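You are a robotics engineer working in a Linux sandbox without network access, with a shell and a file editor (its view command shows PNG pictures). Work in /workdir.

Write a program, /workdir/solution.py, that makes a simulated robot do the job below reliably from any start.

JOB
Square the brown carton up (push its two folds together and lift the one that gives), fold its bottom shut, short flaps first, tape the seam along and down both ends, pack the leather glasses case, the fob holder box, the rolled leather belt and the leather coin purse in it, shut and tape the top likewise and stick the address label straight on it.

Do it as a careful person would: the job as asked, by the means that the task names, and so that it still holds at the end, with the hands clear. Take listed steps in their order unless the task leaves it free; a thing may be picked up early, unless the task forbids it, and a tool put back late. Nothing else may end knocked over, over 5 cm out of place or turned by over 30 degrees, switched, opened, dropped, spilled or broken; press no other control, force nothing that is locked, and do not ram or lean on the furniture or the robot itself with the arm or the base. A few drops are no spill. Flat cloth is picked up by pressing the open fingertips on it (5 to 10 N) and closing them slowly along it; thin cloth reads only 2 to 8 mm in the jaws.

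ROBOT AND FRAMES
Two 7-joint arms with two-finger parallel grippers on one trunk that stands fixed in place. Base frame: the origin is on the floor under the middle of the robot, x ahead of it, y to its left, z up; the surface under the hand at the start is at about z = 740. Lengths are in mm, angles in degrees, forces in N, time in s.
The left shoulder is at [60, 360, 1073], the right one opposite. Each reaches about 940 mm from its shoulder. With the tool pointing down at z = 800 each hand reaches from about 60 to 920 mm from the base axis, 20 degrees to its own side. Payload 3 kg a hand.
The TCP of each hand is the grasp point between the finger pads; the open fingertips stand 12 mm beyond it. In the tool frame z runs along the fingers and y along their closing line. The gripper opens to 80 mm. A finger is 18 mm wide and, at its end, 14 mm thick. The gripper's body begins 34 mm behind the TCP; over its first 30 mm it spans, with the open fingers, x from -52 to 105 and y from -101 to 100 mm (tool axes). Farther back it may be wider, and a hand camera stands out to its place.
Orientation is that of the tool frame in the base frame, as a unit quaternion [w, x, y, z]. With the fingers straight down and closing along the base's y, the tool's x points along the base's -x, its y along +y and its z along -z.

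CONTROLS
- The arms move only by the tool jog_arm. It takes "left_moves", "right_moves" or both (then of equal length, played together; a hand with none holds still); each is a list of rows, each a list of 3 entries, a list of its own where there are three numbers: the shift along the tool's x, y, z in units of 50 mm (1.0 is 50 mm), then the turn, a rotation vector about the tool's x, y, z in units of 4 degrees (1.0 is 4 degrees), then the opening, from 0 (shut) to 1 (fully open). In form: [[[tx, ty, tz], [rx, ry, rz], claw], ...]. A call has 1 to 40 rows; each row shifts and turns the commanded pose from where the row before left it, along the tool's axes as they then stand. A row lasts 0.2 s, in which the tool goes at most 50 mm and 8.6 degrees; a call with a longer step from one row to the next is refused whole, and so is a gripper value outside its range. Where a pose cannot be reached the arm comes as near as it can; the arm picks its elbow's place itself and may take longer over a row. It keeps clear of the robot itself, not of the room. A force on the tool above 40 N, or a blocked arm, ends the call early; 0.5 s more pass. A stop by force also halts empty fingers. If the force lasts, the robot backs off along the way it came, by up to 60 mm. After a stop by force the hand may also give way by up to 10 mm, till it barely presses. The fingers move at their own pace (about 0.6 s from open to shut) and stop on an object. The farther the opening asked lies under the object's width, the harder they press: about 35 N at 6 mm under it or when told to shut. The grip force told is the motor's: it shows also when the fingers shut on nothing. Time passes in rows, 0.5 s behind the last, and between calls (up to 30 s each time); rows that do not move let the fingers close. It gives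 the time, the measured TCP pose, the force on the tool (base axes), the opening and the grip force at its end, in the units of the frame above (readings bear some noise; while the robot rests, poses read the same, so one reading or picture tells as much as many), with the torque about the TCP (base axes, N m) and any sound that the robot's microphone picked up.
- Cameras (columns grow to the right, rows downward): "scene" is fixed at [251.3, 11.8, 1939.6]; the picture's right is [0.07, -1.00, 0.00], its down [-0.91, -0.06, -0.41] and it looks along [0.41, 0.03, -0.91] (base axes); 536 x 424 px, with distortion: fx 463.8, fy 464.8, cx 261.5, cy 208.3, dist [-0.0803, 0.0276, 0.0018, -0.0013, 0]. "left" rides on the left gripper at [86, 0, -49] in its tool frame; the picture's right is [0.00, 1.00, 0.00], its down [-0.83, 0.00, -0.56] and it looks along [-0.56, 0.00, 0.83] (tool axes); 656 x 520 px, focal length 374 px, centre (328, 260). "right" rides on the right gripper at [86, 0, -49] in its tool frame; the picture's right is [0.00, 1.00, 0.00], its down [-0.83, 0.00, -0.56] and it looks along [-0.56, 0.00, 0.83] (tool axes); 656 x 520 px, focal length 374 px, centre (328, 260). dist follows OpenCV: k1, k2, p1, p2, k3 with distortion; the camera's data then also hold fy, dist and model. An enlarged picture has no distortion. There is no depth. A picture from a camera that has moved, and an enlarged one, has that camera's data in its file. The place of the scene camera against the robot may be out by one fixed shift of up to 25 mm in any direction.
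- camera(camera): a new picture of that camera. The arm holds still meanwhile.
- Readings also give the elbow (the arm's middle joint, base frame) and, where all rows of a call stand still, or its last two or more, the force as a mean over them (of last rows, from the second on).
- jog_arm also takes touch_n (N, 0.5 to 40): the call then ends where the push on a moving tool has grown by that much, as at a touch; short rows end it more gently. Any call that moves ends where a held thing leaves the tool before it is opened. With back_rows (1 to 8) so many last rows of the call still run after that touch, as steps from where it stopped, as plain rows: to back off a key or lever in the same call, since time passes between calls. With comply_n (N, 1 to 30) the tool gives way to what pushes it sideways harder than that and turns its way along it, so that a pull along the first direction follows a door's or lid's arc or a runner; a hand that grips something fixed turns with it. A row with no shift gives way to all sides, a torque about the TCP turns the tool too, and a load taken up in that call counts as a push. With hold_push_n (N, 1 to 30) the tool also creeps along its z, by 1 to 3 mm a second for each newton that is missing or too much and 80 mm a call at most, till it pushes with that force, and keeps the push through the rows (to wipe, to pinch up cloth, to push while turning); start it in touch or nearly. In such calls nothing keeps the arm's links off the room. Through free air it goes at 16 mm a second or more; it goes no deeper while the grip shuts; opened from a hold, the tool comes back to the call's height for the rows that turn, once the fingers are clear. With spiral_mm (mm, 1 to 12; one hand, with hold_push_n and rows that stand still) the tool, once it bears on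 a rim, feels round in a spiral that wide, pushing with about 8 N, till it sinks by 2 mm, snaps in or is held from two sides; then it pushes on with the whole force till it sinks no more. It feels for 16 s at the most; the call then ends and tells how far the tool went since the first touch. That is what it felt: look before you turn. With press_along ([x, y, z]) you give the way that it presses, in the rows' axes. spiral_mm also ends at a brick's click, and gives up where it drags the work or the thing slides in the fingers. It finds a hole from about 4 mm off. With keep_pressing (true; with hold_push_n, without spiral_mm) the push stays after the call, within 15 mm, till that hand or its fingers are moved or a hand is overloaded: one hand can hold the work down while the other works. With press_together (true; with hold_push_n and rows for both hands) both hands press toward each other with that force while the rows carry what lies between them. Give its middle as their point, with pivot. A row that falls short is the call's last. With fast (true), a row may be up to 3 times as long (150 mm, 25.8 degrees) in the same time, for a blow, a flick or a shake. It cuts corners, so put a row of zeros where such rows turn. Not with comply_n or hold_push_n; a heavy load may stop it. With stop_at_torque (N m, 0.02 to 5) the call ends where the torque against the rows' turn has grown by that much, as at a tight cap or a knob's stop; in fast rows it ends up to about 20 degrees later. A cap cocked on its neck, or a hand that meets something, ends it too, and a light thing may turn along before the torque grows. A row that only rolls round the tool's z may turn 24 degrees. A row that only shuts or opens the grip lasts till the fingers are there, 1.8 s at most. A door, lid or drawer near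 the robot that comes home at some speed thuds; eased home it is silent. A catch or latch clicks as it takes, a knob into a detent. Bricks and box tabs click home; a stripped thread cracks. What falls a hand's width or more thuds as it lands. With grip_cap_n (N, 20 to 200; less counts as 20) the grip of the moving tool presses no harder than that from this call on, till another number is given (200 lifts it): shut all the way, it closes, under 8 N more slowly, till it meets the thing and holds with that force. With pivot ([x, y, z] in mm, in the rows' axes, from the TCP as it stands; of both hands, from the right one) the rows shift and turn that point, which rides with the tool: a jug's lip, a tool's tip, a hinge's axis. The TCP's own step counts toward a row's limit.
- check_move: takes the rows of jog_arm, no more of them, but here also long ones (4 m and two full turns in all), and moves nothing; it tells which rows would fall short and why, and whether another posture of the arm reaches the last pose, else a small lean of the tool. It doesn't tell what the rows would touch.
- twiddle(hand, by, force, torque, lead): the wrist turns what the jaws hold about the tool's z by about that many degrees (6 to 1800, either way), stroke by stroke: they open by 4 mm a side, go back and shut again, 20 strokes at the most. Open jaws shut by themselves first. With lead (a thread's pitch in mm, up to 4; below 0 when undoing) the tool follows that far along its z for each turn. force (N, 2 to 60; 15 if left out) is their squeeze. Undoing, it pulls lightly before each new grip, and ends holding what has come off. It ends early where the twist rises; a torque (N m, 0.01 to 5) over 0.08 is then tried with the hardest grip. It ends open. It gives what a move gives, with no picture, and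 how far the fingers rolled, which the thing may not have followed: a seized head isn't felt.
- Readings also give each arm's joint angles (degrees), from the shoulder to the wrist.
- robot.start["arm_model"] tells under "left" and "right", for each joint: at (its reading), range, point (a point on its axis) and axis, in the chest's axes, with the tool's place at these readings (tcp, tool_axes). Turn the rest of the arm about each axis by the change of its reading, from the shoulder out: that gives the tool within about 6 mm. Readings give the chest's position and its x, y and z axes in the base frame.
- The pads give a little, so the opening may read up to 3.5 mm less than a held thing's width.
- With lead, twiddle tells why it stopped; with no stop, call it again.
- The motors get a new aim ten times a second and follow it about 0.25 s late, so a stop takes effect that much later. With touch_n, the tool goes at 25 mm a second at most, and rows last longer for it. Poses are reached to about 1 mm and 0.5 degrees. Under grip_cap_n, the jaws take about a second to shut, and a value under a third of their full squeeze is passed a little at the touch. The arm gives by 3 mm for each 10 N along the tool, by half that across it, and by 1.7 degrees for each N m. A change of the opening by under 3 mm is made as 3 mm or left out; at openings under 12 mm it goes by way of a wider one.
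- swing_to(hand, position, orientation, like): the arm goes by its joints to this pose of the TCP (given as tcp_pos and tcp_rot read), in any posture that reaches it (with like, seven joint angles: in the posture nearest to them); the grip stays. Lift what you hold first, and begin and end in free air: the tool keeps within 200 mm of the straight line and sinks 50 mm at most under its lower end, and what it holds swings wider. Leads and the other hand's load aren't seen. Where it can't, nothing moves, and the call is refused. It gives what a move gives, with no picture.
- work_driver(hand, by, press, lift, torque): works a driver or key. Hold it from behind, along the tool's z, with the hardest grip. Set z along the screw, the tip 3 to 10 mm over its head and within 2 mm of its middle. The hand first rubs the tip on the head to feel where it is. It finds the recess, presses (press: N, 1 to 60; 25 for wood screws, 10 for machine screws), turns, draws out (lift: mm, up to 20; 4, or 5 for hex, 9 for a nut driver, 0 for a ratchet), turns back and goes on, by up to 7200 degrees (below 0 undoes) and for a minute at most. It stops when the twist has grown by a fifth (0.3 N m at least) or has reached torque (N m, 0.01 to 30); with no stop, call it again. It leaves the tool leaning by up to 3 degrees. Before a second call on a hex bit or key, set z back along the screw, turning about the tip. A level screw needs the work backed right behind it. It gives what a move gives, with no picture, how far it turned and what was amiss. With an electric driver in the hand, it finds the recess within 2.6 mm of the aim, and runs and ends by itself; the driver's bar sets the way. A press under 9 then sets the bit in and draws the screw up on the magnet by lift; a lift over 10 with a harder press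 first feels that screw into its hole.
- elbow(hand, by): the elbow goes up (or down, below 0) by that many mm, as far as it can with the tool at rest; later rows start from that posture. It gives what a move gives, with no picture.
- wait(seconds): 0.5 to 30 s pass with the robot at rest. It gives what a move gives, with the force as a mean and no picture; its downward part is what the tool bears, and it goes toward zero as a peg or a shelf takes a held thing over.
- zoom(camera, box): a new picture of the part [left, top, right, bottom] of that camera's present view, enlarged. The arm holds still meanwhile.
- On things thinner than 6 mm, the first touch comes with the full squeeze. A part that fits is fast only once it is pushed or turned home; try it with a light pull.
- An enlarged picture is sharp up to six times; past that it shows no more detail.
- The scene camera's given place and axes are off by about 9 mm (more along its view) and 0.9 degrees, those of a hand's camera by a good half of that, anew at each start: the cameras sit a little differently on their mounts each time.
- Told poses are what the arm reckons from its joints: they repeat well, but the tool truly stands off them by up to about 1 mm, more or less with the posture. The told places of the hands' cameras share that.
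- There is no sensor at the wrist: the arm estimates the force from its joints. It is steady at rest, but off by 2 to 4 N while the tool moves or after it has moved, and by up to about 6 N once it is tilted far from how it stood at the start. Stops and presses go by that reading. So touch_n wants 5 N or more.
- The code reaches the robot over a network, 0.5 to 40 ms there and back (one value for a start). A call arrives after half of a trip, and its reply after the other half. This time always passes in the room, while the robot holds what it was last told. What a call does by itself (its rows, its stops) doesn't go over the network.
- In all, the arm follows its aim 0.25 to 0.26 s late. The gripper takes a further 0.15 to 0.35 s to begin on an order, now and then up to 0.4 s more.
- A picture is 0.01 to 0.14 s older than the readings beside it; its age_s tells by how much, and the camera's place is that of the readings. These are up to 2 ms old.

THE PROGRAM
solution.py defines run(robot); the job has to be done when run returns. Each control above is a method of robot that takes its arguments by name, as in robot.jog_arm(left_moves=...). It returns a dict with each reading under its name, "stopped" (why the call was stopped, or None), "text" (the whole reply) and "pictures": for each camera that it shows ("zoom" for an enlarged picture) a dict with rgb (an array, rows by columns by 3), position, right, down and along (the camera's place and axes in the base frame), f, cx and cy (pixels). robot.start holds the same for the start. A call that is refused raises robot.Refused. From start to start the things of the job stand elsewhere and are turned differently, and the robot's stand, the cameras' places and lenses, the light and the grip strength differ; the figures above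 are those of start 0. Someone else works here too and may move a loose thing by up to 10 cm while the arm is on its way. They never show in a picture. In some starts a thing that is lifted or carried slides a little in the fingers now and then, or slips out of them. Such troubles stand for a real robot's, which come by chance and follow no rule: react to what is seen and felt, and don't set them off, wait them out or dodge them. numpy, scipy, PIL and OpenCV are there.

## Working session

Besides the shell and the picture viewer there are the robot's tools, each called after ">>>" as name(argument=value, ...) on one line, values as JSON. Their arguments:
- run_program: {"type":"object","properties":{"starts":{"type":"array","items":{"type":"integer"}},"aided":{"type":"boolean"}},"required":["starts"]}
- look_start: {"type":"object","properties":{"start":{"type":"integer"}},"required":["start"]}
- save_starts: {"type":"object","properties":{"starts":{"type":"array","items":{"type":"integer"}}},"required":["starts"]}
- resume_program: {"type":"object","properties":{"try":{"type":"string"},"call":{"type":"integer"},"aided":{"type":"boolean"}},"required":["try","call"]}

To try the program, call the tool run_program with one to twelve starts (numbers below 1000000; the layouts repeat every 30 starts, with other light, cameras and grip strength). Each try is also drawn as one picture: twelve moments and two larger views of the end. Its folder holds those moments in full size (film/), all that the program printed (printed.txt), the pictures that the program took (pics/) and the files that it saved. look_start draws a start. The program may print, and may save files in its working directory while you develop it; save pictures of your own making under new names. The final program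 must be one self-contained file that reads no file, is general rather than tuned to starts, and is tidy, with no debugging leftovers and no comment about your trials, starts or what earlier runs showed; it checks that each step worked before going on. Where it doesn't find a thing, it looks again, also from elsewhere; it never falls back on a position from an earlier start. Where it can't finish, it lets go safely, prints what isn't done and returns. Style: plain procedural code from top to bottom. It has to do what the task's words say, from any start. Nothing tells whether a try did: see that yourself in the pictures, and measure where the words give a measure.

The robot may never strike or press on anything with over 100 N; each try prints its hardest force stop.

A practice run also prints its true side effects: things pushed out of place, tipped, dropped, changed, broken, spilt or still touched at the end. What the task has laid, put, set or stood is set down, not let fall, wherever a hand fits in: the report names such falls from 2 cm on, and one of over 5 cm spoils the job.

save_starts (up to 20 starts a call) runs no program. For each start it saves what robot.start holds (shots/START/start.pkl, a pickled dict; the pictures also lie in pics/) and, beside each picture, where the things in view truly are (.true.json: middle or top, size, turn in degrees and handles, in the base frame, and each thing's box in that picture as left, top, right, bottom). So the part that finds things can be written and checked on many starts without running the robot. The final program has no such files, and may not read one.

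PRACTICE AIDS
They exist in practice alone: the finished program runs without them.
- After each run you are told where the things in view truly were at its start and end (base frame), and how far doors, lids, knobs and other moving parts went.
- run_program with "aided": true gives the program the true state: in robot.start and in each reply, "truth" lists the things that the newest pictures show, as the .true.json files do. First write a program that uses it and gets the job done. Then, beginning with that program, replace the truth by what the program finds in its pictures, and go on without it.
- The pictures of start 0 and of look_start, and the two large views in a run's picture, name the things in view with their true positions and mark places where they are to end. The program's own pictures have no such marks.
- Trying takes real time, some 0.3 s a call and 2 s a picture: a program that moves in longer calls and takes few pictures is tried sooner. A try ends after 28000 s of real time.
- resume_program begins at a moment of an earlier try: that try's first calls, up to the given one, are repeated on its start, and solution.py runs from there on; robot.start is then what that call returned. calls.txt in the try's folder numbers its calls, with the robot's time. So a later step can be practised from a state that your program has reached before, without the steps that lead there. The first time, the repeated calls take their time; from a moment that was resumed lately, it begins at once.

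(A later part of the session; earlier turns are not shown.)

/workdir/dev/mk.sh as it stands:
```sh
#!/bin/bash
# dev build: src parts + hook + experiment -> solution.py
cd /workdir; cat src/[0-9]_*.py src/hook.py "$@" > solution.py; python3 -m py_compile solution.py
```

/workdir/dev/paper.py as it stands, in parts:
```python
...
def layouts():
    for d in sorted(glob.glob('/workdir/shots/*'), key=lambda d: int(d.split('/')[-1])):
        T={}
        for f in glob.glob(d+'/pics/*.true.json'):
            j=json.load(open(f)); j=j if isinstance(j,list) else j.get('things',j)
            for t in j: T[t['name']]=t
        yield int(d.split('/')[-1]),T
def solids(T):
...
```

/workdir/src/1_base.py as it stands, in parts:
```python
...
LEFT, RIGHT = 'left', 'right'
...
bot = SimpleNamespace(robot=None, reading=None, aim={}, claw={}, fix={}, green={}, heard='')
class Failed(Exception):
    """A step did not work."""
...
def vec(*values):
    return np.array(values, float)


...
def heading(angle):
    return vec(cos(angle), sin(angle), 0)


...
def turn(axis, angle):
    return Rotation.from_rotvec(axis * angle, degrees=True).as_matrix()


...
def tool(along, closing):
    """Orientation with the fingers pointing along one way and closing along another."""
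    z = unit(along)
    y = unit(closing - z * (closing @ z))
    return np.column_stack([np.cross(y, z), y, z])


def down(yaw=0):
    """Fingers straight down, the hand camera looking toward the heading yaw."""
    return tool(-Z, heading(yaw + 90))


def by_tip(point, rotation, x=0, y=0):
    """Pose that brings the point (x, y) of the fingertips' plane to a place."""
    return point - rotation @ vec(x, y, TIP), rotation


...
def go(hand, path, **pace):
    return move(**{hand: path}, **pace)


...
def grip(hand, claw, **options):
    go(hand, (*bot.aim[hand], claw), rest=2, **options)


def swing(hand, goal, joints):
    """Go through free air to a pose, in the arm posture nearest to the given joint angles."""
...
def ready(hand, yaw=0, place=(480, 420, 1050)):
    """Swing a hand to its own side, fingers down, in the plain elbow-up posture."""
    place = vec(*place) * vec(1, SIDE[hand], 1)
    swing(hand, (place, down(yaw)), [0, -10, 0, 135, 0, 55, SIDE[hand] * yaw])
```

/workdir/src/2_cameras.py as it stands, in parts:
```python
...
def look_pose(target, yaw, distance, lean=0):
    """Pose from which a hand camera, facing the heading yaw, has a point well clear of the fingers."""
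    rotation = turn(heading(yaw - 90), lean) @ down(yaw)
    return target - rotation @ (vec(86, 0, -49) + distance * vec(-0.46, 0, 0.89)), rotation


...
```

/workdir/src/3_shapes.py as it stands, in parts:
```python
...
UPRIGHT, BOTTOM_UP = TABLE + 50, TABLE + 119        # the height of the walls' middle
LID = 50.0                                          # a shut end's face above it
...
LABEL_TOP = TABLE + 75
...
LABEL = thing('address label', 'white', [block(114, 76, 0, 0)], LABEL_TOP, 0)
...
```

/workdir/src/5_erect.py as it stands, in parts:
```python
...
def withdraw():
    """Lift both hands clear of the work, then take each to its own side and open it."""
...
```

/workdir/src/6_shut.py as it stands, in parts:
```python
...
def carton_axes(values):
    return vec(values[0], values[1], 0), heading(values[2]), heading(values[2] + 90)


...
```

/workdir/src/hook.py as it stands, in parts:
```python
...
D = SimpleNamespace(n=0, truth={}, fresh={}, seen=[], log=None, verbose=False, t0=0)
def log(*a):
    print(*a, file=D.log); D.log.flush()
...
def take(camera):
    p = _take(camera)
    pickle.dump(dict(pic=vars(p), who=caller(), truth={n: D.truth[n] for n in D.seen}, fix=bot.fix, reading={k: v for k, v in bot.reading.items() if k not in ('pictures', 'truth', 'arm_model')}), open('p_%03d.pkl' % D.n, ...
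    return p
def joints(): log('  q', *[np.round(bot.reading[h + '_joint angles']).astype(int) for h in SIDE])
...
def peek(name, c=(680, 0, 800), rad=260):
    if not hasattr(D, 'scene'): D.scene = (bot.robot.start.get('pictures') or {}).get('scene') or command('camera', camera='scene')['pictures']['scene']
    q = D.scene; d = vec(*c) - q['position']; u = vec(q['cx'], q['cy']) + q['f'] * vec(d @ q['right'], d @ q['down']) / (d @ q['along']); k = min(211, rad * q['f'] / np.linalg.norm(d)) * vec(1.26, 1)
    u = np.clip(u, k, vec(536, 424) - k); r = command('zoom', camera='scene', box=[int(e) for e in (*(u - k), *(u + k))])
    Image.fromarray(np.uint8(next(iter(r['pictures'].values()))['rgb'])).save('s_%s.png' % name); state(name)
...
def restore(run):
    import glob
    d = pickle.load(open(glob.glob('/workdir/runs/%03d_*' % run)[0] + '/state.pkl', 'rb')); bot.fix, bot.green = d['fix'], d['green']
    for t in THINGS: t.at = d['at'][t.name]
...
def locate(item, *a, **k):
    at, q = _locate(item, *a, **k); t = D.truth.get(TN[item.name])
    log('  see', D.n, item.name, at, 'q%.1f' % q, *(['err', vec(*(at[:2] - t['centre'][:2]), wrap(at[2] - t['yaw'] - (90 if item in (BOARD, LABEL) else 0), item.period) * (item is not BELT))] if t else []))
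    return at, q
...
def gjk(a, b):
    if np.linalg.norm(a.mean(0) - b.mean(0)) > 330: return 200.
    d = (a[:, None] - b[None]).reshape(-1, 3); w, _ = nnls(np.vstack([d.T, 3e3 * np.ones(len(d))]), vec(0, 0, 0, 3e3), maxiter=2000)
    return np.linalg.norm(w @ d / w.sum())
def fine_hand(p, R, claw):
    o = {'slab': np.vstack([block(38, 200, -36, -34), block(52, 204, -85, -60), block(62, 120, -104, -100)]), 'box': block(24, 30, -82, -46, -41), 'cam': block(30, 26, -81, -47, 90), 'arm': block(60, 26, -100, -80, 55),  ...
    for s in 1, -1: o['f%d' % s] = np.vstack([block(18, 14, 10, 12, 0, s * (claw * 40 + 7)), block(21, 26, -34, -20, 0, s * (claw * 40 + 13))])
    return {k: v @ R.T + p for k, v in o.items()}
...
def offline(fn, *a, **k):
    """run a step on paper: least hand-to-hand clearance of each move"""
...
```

```bash
cd /workdir; cat > src/8_label.py <<'E'
# ---------------------------------------------------------------- labelling

FEEDER_PLACES = 600, 950, -580, -280
LABEL_ASIDE = 28            # from the seam to the label's middle


def on_label(at, back=0):
    """The hand's pose on the label's free tab, its pads in a plane through the peel bar."""
    along = heading(at[2])
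    rotation = tool(along - Z, along + Z)
    return by_tip(vec(*at[:2], LABEL_TOP) - 33 * along - (5 + back) * rotation[:, 2], rotation)


def see_label(region):
    at, quality = locate(LABEL, [take(RIGHT)], region)
    if quality > 1.0:
        LABEL.at = at
    return quality > 1.0


def peel_label():
    """Pinch the label's tab and draw the label off its feeder."""
    ready(RIGHT)
    for yaw in 0, -35, 35:
        go(RIGHT, look_pose(vec(770, -420, LABEL_TOP), yaw, 300), rest=1)
        if see_label(FEEDER_PLACES):
            break
    else:
        raise Failed('the label was not found')
    elbow = 1 if LABEL.at[2] < 0 else -1        # to the side that keeps the wrist bent
    swing(RIGHT, on_label(LABEL.at, 180), [-45 * elbow, 50, 48 * elbow, 112, -125 * elbow, 35, -85 - 75 * elbow])
    for back in 110, 45, 45, 45:
        aimed = LABEL.at
        go(RIGHT, (*on_label(aimed, back), 0.7), step=25, rest=1)
        if not see_label(FEEDER_PLACES):
            raise Failed('the label was lost from sight')
        if back == 45 and (abs(LABEL.at - aimed) < 2.5).all():
            break
    if not go(RIGHT, on_label(LABEL.at), step=5, touch_n=8):
        raise Failed('the hand touched the feeder')
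    grip(RIGHT, 0)
    go(RIGHT, on_label(LABEL.at, 60), step=4)
    go(RIGHT, on_label(LABEL.at, 180), step=15, rest=1)
    take(RIGHT)


def stick_label(values):
    """Lay the label down from its far end, hold it while the fingers leave it, and press it on all over."""
    middle, seam, left = carton_axes(values)
    spot = middle + LABEL_ASIDE * left + (UPRIGHT + LID) * Z

    def laying(along, up, claw=0):
        return spot + along * seam + up * Z, tool(seam - Z, seam + Z), claw

    def pressing(along, up, aside=0):
        rotation = turn(left, 12) @ tool(-Z, -left)
        return (*by_tip(spot + along * seam + aside * left + up * Z, rotation, x=9), 0.35)

    swing(RIGHT, laying(-30, 210), [18, 28, 16, 115, -101, 28, -147])
    go(RIGHT, laying(-10, 120), step=20, rest=2)
    take(RIGHT)
    go(RIGHT, [laying(along, up) for along, up in ((-10, 97), (-15, 87), (-30, 72), (-42, 52), (-50, 30))], step=4, rest=1)
    take(RIGHT)
    swing(LEFT, pressing(45, 200, 200), [10, 10, 1, 115, 0, 50, -170])
    go(LEFT, [pressing(70, 60, 80), pressing(48, 20)], step=25)
    go(LEFT, pressing(48, -7), step=5, rest=1)
    grip(RIGHT, 0.3)
    go(RIGHT, [laying(-70, 30, 0.3), laying(-90, 40, 0.3), laying(-110, 60, 0.3)], step=4)
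    take(RIGHT)
    go(RIGHT, [laying(-130, 160, 0.3), (vec(560, -260, 1040), bot.aim[RIGHT][1])])
    for along in 23, 0, -23, -46:
        go(LEFT, [pressing(along + 23, 12), pressing(along, 20), pressing(along, -6)], step=8, rest=1)
    go(LEFT, pressing(-46, 60), step=20)


def labelled(values):
    """Look how far the label on the carton's top is turned against the seam."""
    x, y = values[:2]
    withdraw()
    ready(LEFT)
    go(LEFT, look_pose(vec(x, y, UPRIGHT + LID), 0, 260, -10), rest=1)
    LABEL.level = UPRIGHT + LID
    at, quality = locate(LABEL, [take(LEFT)], (x - 80, x + 80, y - 60, y + 60))
    return quality > 1.0 and abs(at[2] - values[2]) < 4
E
cat > tmp/p2.py <<'E'
exec(open('/workdir/dev/paper.py').read())
out=[]
for k,T in layouts():
    t=T['address label']; at=vec(*t['centre'][:2],t['yaw']+90); S=solids(T); S.pop('label')
    out.append((*min((gjk(u,v),i,j) for b in (0,45) for i,u in fine_hand(*on_label(at,b),.7).items() for j,v in S.items()),k))
print([('%.0f'%a,*b) for a,*b in sorted(out)][:5])
v=vec(650,-35,0,90,90,90,90,90); bot.aim[LEFT]=(vec(480,420,1050),down(0))
offline(stick_label,v)
E
python3 tmp/p2.py; cat > dev/x3.py <<'E'
def main():
    restore(82)
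    v=vec(652,-35,0,90,90,90,90,90)
    D.verbose=True; withdraw(); ready(LEFT)
    peel_label(); joints(); stick_label(v); joints(); log(labelled(v)); peek('end',rad=150)
E
dev/mk.sh dev/x3.py; tail -1 runs/082_start4/calls.txt
```

```text
[('42', 'slab', 'handle', 20), ('44', 'slab', 'handle', 6), ('45', 'slab', 'handle', 4), ('53', 'cam', 'roll', 15), ('53', 'cam', 'roll', 24)]
stick_label:65 gap 10 L.box R.slab at 2.00
stick_label:66 gap 12 L.box R.slab at 0.25
stick_label:67 gap 23 L.wrist R.slab at 0.25
stick_label:68 gap 27 L.wrist R.slab at 0.25
445 770.4 s camera
```

```bash
cd /workdir; ls; wc -l src/*.py
```

```text
__pycache__
dev
pics
runs
shots
solution.py
src
start0
tmp
  193 src/1_base.py
  102 src/2_cameras.py
   98 src/3_shapes.py
  115 src/4_vision.py
  238 src/5_erect.py
  234 src/6_shut.py
  170 src/7_pack.py
   84 src/8_label.py
  169 src/hook.py
 1403 total
```

```bash
cd /workdir; cat src/1_base.py src/2_cameras.py src/3_shapes.py
```

```text
"""Erects a flat carton, packs it, tapes it shut and labels it.

Lengths are in mm and angles in degrees, all in the base frame. A pose is a pair
(position, rotation matrix); a waypoint may add the gripper's opening as a third entry.
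"""
from itertools import combinations
from types import SimpleNamespace

import cv2
import numpy as np
from scipy.optimize import least_squares, minimize
from scipy.spatial.transform import Rotation

LEFT, RIGHT = 'left', 'right'
SIDE = {LEFT: 1, RIGHT: -1}
X, Y, Z = np.eye(3)
TABLE = 740.0
TIP = 12.0                  # fingertips beyond the TCP

bot = SimpleNamespace(robot=None, reading=None, aim={}, claw={}, fix={}, green={}, heard='')


class Failed(Exception):
    """A step did not work."""


# ---------------------------------------------------------------- geometry

def vec(*values):
    return np.array(values, float)


def unit(v):
    return v / np.linalg.norm(v, axis=-1, keepdims=True)


def sin(angle):
    return np.sin(np.radians(angle))


def cos(angle):
    return np.cos(np.radians(angle))


def wrap(angle, period=360):
    return (angle + period / 2) % period - period / 2


def heading(angle):
    return vec(cos(angle), sin(angle), 0)


def bearing(v):
    return np.degrees(np.arctan2(v[1], v[0]))


def turn(axis, angle):
    return Rotation.from_rotvec(axis * angle, degrees=True).as_matrix()


def turn_between(a, b):
    """Rotation vector from orientation a to b, in a's axes."""
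    return Rotation.from_matrix(a.T @ b).as_rotvec(degrees=True)


def tool(along, closing):
    """Orientation with the fingers pointing along one way and closing along another."""
    z = unit(along)
    y = unit(closing - z * (closing @ z))
    return np.column_stack([np.cross(y, z), y, z])


def down(yaw=0):
    """Fingers straight down, the hand camera looking toward the heading yaw."""
    return tool(-Z, heading(yaw + 90))


def by_tip(point, rotation, x=0, y=0):
    """Pose that brings the point (x, y) of the fingertips' plane to a place."""
    return point - rotation @ vec(x, y, TIP), rotation


# ---------------------------------------------------------------- motion

def command(name, **arguments):
    try:
        reply = getattr(bot.robot, name)(**arguments)
    except bot.robot.Refused as refusal:
        raise Failed(f'{name} was refused: {refusal}')
    if 'left_tcp_pos' in reply:
        bot.reading = reply
    bot.heard += ''.join(line for line in reply['text'].splitlines() if 'heard' in line)
    return reply


def pose(hand):
    w, x, y, z = bot.reading[hand + '_tcp_rot']
    return vec(*bot.reading[hand + '_tcp_pos']), Rotation.from_quat([x, y, z, w]).as_matrix()


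def force(hand):
    return vec(*bot.reading[hand + '_wrist_force'])


def opening(hand):
    return bot.reading[hand + '_opening']


def plan_rows(paths, step, sweep):
    """Rows that take each hand through its waypoints in step, and where each hand ends."""
    now = {hand: (*bot.aim[hand], bot.claw[hand]) for hand in paths}
    rows = {hand: [] for hand in paths}
    for k in range(max(map(len, paths.values()))):
        legs = {}
        for hand, path in paths.items():
            place, rotation, claw = now[hand]
            goal = path[min(k, len(path) - 1)]
            now[hand] = goal[0], goal[1], goal[2] if len(goal) > 2 else claw
            legs[hand] = goal[0] - place, rotation, turn_between(rotation, goal[1])
        count = int(np.ceil(max(max(np.linalg.norm(way) / step, np.linalg.norm(spin) / sweep, 0.5)
                                for way, _, spin in legs.values())))
        for hand, (way, rotation, spin) in legs.items():
            for i in range(count):
                axes = rotation @ turn(spin, i / count)
                rows[hand].append([list(axes.T @ way / count / 50), list(spin / count / 4),
                                   float(now[hand][2])])
    return rows, now


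def move(left=None, right=None, step=45, sweep=8, rest=0, **options):
    """Take the hands through a waypoint, or a list of them, at step mm and sweep degrees a row.

    Gives False where a touch that was asked for (touch_n) ended the way early."""
    paths = {hand: path if isinstance(path, list) else [path]
             for hand, path in ((LEFT, left), (RIGHT, right)) if path is not None}
    rows, ends = plan_rows(paths, step, sweep)
    for hand in paths:
        rows[hand] += [[[0, 0, 0], [0, 0, 0], float(ends[hand][2])]] * rest
        bot.claw[hand] = ends[hand][2]
    for first in range(0, max(map(len, rows.values())), 40):
        reply = command('jog_arm', **{hand + '_moves': rows[hand][first:first + 40] for hand in paths}, **options)
        if reply['stopped'] or 'out of reach' in reply['text']:
            for hand in paths:
                bot.aim[hand] = pose(hand)
            if 'as much as was asked' in (reply['stopped'] or ''):
                return False
            raise Failed(reply['stopped'] or 'a pose was out of reach')
    for hand in paths:
        bot.aim[hand] = ends[hand][:2]
    return True


def go(hand, path, **pace):
    return move(**{hand: path}, **pace)


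def hears(sound, hand, path, **pace):
    """Move a hand, and tell whether a sound came with it."""
    bot.heard = ''
    go(hand, path, **pace)
    return sound in bot.heard


def shifted(hand, way):
    return bot.aim[hand][0] + way, bot.aim[hand][1]


def back_off(hand, way):
    """Leave a touch, and take up the hand's aim from where it then rests."""
    go(hand, shifted(hand, way), step=15, rest=1)
    bot.aim[hand] = pose(hand)


def grip(hand, claw, **options):
    go(hand, (*bot.aim[hand], claw), rest=2, **options)


def swing(hand, goal, joints):
    """Go through free air to a pose, in the arm posture nearest to the given joint angles."""
    x, y, z, w = Rotation.from_matrix(goal[1]).as_quat().tolist()
    reply = command('swing_to', hand=hand, position=goal[0].tolist(), orientation=[w, x, y, z],
                    like=[float(angle) for angle in joints])
    bot.aim[hand] = pose(hand) if reply['stopped'] else goal[:2]
    if reply['stopped']:
        raise Failed(reply['stopped'])


def ready(hand, yaw=0, place=(480, 420, 1050)):
    """Swing a hand to its own side, fingers down, in the plain elbow-up posture."""
    place = vec(*place) * vec(1, SIDE[hand], 1)
    swing(hand, (place, down(yaw)), [0, -10, 0, 135, 0, 55, SIDE[hand] * yaw])


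# ---------------------------------------------------------------- cameras

def corrected(picture, fix):
    """The picture with its camera's place and axes set right by a shift and a turn in its mount."""
    mount = picture.mount
    return SimpleNamespace(**{**vars(picture), 'place': picture.told_place + mount @ fix[:3],
                              'axes': turn(mount @ fix[3:], 1) @ picture.told_axes})


def take(hand):
    """A picture of a hand's camera; it knows which of its parts the hands hide."""
    data = command('camera', camera=hand)['pictures'][hand]
    picture = SimpleNamespace(
        camera=hand, rgb=np.asarray(data['rgb'], np.uint8), f=data['f'], centre=vec(data['cx'], data['cy']),
        told_place=vec(*data['position']), mount=pose(hand)[1],
        told_axes=np.column_stack([unit(vec(*data[axis])) for axis in ('right', 'down', 'along')]),
        hands=[solid for other in SIDE for solid in hand_shape(other)[3 if other == hand else 0:]])
    return corrected(picture, bot.fix[hand])


def look_pose(target, yaw, distance, lean=0):
    """Pose from which a hand camera, facing the heading yaw, has a point well clear of the fingers."""
    rotation = turn(heading(yaw - 90), lean) @ down(yaw)
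    return target - rotation @ (vec(86, 0, -49) + distance * vec(-0.46, 0, 0.89)), rotation


def project(picture, points):
    seen = (points - picture.place) @ picture.axes
    return picture.centre + picture.f * seen[..., :2] / np.maximum(seen[..., 2:], 1)


def rays(picture, pixels):
    flat = (pixels - picture.centre) / picture.f
    return unit(np.concatenate([flat, np.ones_like(flat[..., :1])], -1) @ picture.axes.T)


def features(picture):
    grey = cv2.cvtColor(picture.rgb, cv2.COLOR_RGB2GRAY)
    grey = cv2.normalize(cv2.GaussianBlur(grey, (0, 0), 0.7), None, 0, 255, cv2.NORM_MINMAX)
    points, marks = cv2.SIFT_create(1500, contrastThreshold=0.015, enable_precise_upscale=True
                                    ).detectAndCompute(grey, None)
    return np.array([point.pt for point in points]), marks


def ray_gaps(a, b, pixels_a, pixels_b):
    """How far the rays of matched pixels miss each other (in pixels), and where they come closest."""
    u, v, base = rays(a, pixels_a), rays(b, pixels_b), b.place - a.place
    normal = np.cross(u, v)
    size = np.linalg.norm(normal, axis=1) + 1e-9
    range_a = np.sum(np.cross(base, v) * normal, 1) / size ** 2
    range_b = np.sum(np.cross(base, u) * normal, 1) / size ** 2
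    gaps = normal @ base / size / np.hypot(range_a / a.f, range_b / b.f)
    return gaps, a.place + u * range_a[:, None]


def fit_cameras(pictures):
    """Find the hand cameras' mounting errors, so that the rays of features seen twice meet."""
    found, pairs = [features(picture) for picture in pictures], []
    for i, j in combinations(range(len(pictures)), 2):
        if np.linalg.norm(pictures[i].place - pictures[j].place) < 60:
            continue
        matches = [best for best, second in cv2.BFMatcher().knnMatch(found[i][1], found[j][1], k=2)
                   if best.distance < 0.75 * second.distance]
        if len(matches) < 5:
            continue
        a, b = found[i][0][[m.queryIdx for m in matches]], found[j][0][[m.trainIdx for m in matches]]
        gaps, points = ray_gaps(pictures[i], pictures[j], a, b)
        keep = (abs(gaps) < 35) & (abs(points - vec(800, 0, 850)) < vec(400, 650, 220)).all(1)
        if keep.sum() >= 5:
            pairs.append((i, j, a[keep], b[keep]))
    spread = np.repeat([5, 0.5, 5, 0.5], 3)

    def misses(fixes):
        fix = dict(zip(SIDE, fixes.reshape(2, 6)))
        views = [corrected(picture, fix[picture.camera]) for picture in pictures]
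        return np.concatenate([ray_gaps(views[i], views[j], a, b)[0] for i, j, a, b in pairs]
                              + [0.5 * fixes / spread])

    fixes = np.zeros(12)
    for scale in (10, 3, 1):
        fixes = least_squares(misses, fixes, loss='cauchy', f_scale=scale, x_scale=spread, max_nfev=25).x
    bot.fix = dict(zip(SIDE, fixes.reshape(2, 6)))
    return np.sum(abs(misses(fixes)) < 1)


def calibrate_cameras():
    """Look at the table's things from several sides with each hand."""
    pictures = []
    for hand, side in SIDE.items():
        ready(hand)
    for hand, side in SIDE.items():
        for x, y, z, yaw, lean in ((660, 370, 980, 0, 0), (700, 370, 1000, 0, -25), (720, 420, 980, -75, 0),
                                   (720, 120, 1000, -20, 10), (700, 60, 1020, 10, -15), (720, 260, 980, 65, 0)):
            rotation = turn(heading(side * yaw - 90), lean) @ down(side * yaw)
            go(hand, (vec(x, side * y, z), rotation), rest=1)
            pictures.append(take(hand))
        ready(hand)
    if fit_cameras(pictures) < 100:
        raise Failed('the cameras could not be matched to each other')
    return [corrected(picture, bot.fix[picture.camera]) for picture in pictures]


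# ---------------------------------------------------------------- shapes
# A shape is a list of convex solids, each given by its corners.

LONG, WIDE, FLAP, CARD = 200.0, 140.0, 70.0, 3.5    # the carton's walls, flaps and thickness
LONG_HINGE, SHORT_HINGE = 48.0, 44.0                # the flaps' hinges from the walls' middle
UPRIGHT, BOTTOM_UP = TABLE + 50, TABLE + 119        # the height of the walls' middle
LID = 50.0                                          # a shut end's face above it
CORNERS = np.array([[i, j, k] for i in (-1, 1) for j in (-1, 1) for k in (0, 1)], float)


def block(length, width, low, high, x=0, y=0):
    return CORNERS * vec(length / 2, width / 2, high - low) + vec(x, y, low)


def drum(radius, low, high, x=0, y=0):
    return np.array([heading(angle) * radius + vec(x, y, z) for angle in range(0, 360, 20) for z in (low, high)])


def placed(shape, x, y, yaw):
    rotation = turn(Z, yaw).T
    return [solid @ rotation + vec(x, y, 0) for solid in shape]


def tube(angle, upper, lower):
    """The carton about its middle, axis up and long walls along x, its walls meeting at an angle.

    upper and lower are each end's flaps (right, far, left, near), in degrees folded inward."""
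    across = heading(angle)
    sides = [(-across * WIDE / 2, X, LONG), (X * LONG / 2, across, WIDE),
             (across * WIDE / 2, -X, LONG), (-X * LONG / 2, -across, WIDE)]
    shape = []
    for k, (middle, along, size) in enumerate(sides):
        out, hinge = vec(along[1], -along[0], 0), SHORT_HINGE if k % 2 else LONG_HINGE
        shape.append(middle - hinge * Z + CORNERS @ [along * size / 2, out * CARD / 2, 2 * hinge * Z]
                     + out * CARD / 2)
        for way, fold in (Z, upper[k]), (-Z, lower[k]):
            reach, face = way * cos(fold) - out * sin(fold), out * cos(fold) + way * sin(fold)
            shape.append(middle + way * hinge + face * CARD / 2
                         + CORNERS @ [along * (size / 2 - 2), face * CARD / 2, reach * FLAP])
    return shape


def standing(level, x, y, yaw, angle, *flaps):
    """The carton on end: bottom up on its open top flaps, or upright on its shut bottom."""
    shape = tube(angle, flaps, [0 if level == BOTTOM_UP else 90] * 4)
    return placed([solid + level * Z for solid in shape], x, y, yaw)


def lying(x, y, yaw, angle):
    """The carton on the long wall with its middle at (x, y), axis toward yaw, opened to the right."""
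    axes = np.array([-Y, Z, -X])
    middle = heading(angle) * WIDE / 2 @ axes + (TABLE + CARD) * Z
    return placed([solid @ axes + middle for solid in tube(angle, [0] * 4, [0] * 4)], x, y, yaw)


def rounded(length, width, height, radius):
    bulges = [radius * (heading(a) * cos(b) + Z * sin(b)) for a in (0, 45, 90) for b in (0, 45, 90)]
    halves = [vec(length, width, height) / 2 - radius + bulge for bulge in bulges]
    return [np.vstack([block(2 * x, 2 * y, height / 2 - z, height / 2 + z) for x, y, z in halves])]


BOARD_TOP = TABLE + 6
LABEL_TOP = TABLE + 75
HUB = vec(35.3, 9.1, 29)        # the gun's hub and roller, from its middle
ROLLER = vec(142, -51, 0)
GUN_LEVEL = TABLE + 29


def thing(name, colour, shape, level, top, size=None, period=180):
    return SimpleNamespace(name=name, colour=colour, shape=shape, level=level, top=top, size=size,
                           period=period, at=None)


BOARD = thing('order board', 'not green', [block(290, 200, 0, 6)], TABLE, 6)
HANDLE = np.vstack([block(130, 22.3, -9, 9, -87.3, -17.3), block(124, 14.3, -14, 14, -87.3, -17.3)])
GUN = thing('tape gun', 'red', [drum(36.7, 28, 29, *HUB[:2]), HANDLE], GUN_LEVEL, 22, period=360)
LABEL = thing('address label', 'white', [block(114, 76, 0, 0)], LABEL_TOP, 0)
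CASE = thing('glasses case', 'red', rounded(146, 53, 29, 14), BOARD_TOP, 24, (145, 52, 30))
FOB_BOX = thing('fob holder box', 'blue', [block(84, 51, 0, 24), block(88, 55, 24, 34)], BOARD_TOP, 26, (88, 55, 34))
BELT = thing('belt', 'dark brown', [drum(27.5, 23, 28)], BOARD_TOP, 27, (58, 58, 28), period=10)
PURSE = thing('coin purse', 'tan', rounded(78, 55, 22, 10), BOARD_TOP, 16, (78, 54, 22))


def shape_at(item, x, y, yaw):
    return placed([solid + item.level * Z for solid in item.shape], x, y, yaw)


def hand_shape(hand):
    """A hand with its fingers and wrist, a little oversize, where it is now."""
    place, rotation = pose(hand)
    half = opening(hand) / 2
    parts = [block(70, 215, -110, -30), block(50, 40, -90, -40, 88), drum(55, -260, -100)]
    for side in 1, -1:
        parts += [np.vstack([block(24, 20, 0, 15, 0, side * (half + 7)),
                             block(28, 32, -34, -15, 0, side * (half + 15))])]
    return [solid @ rotation.T + place for solid in parts]
```

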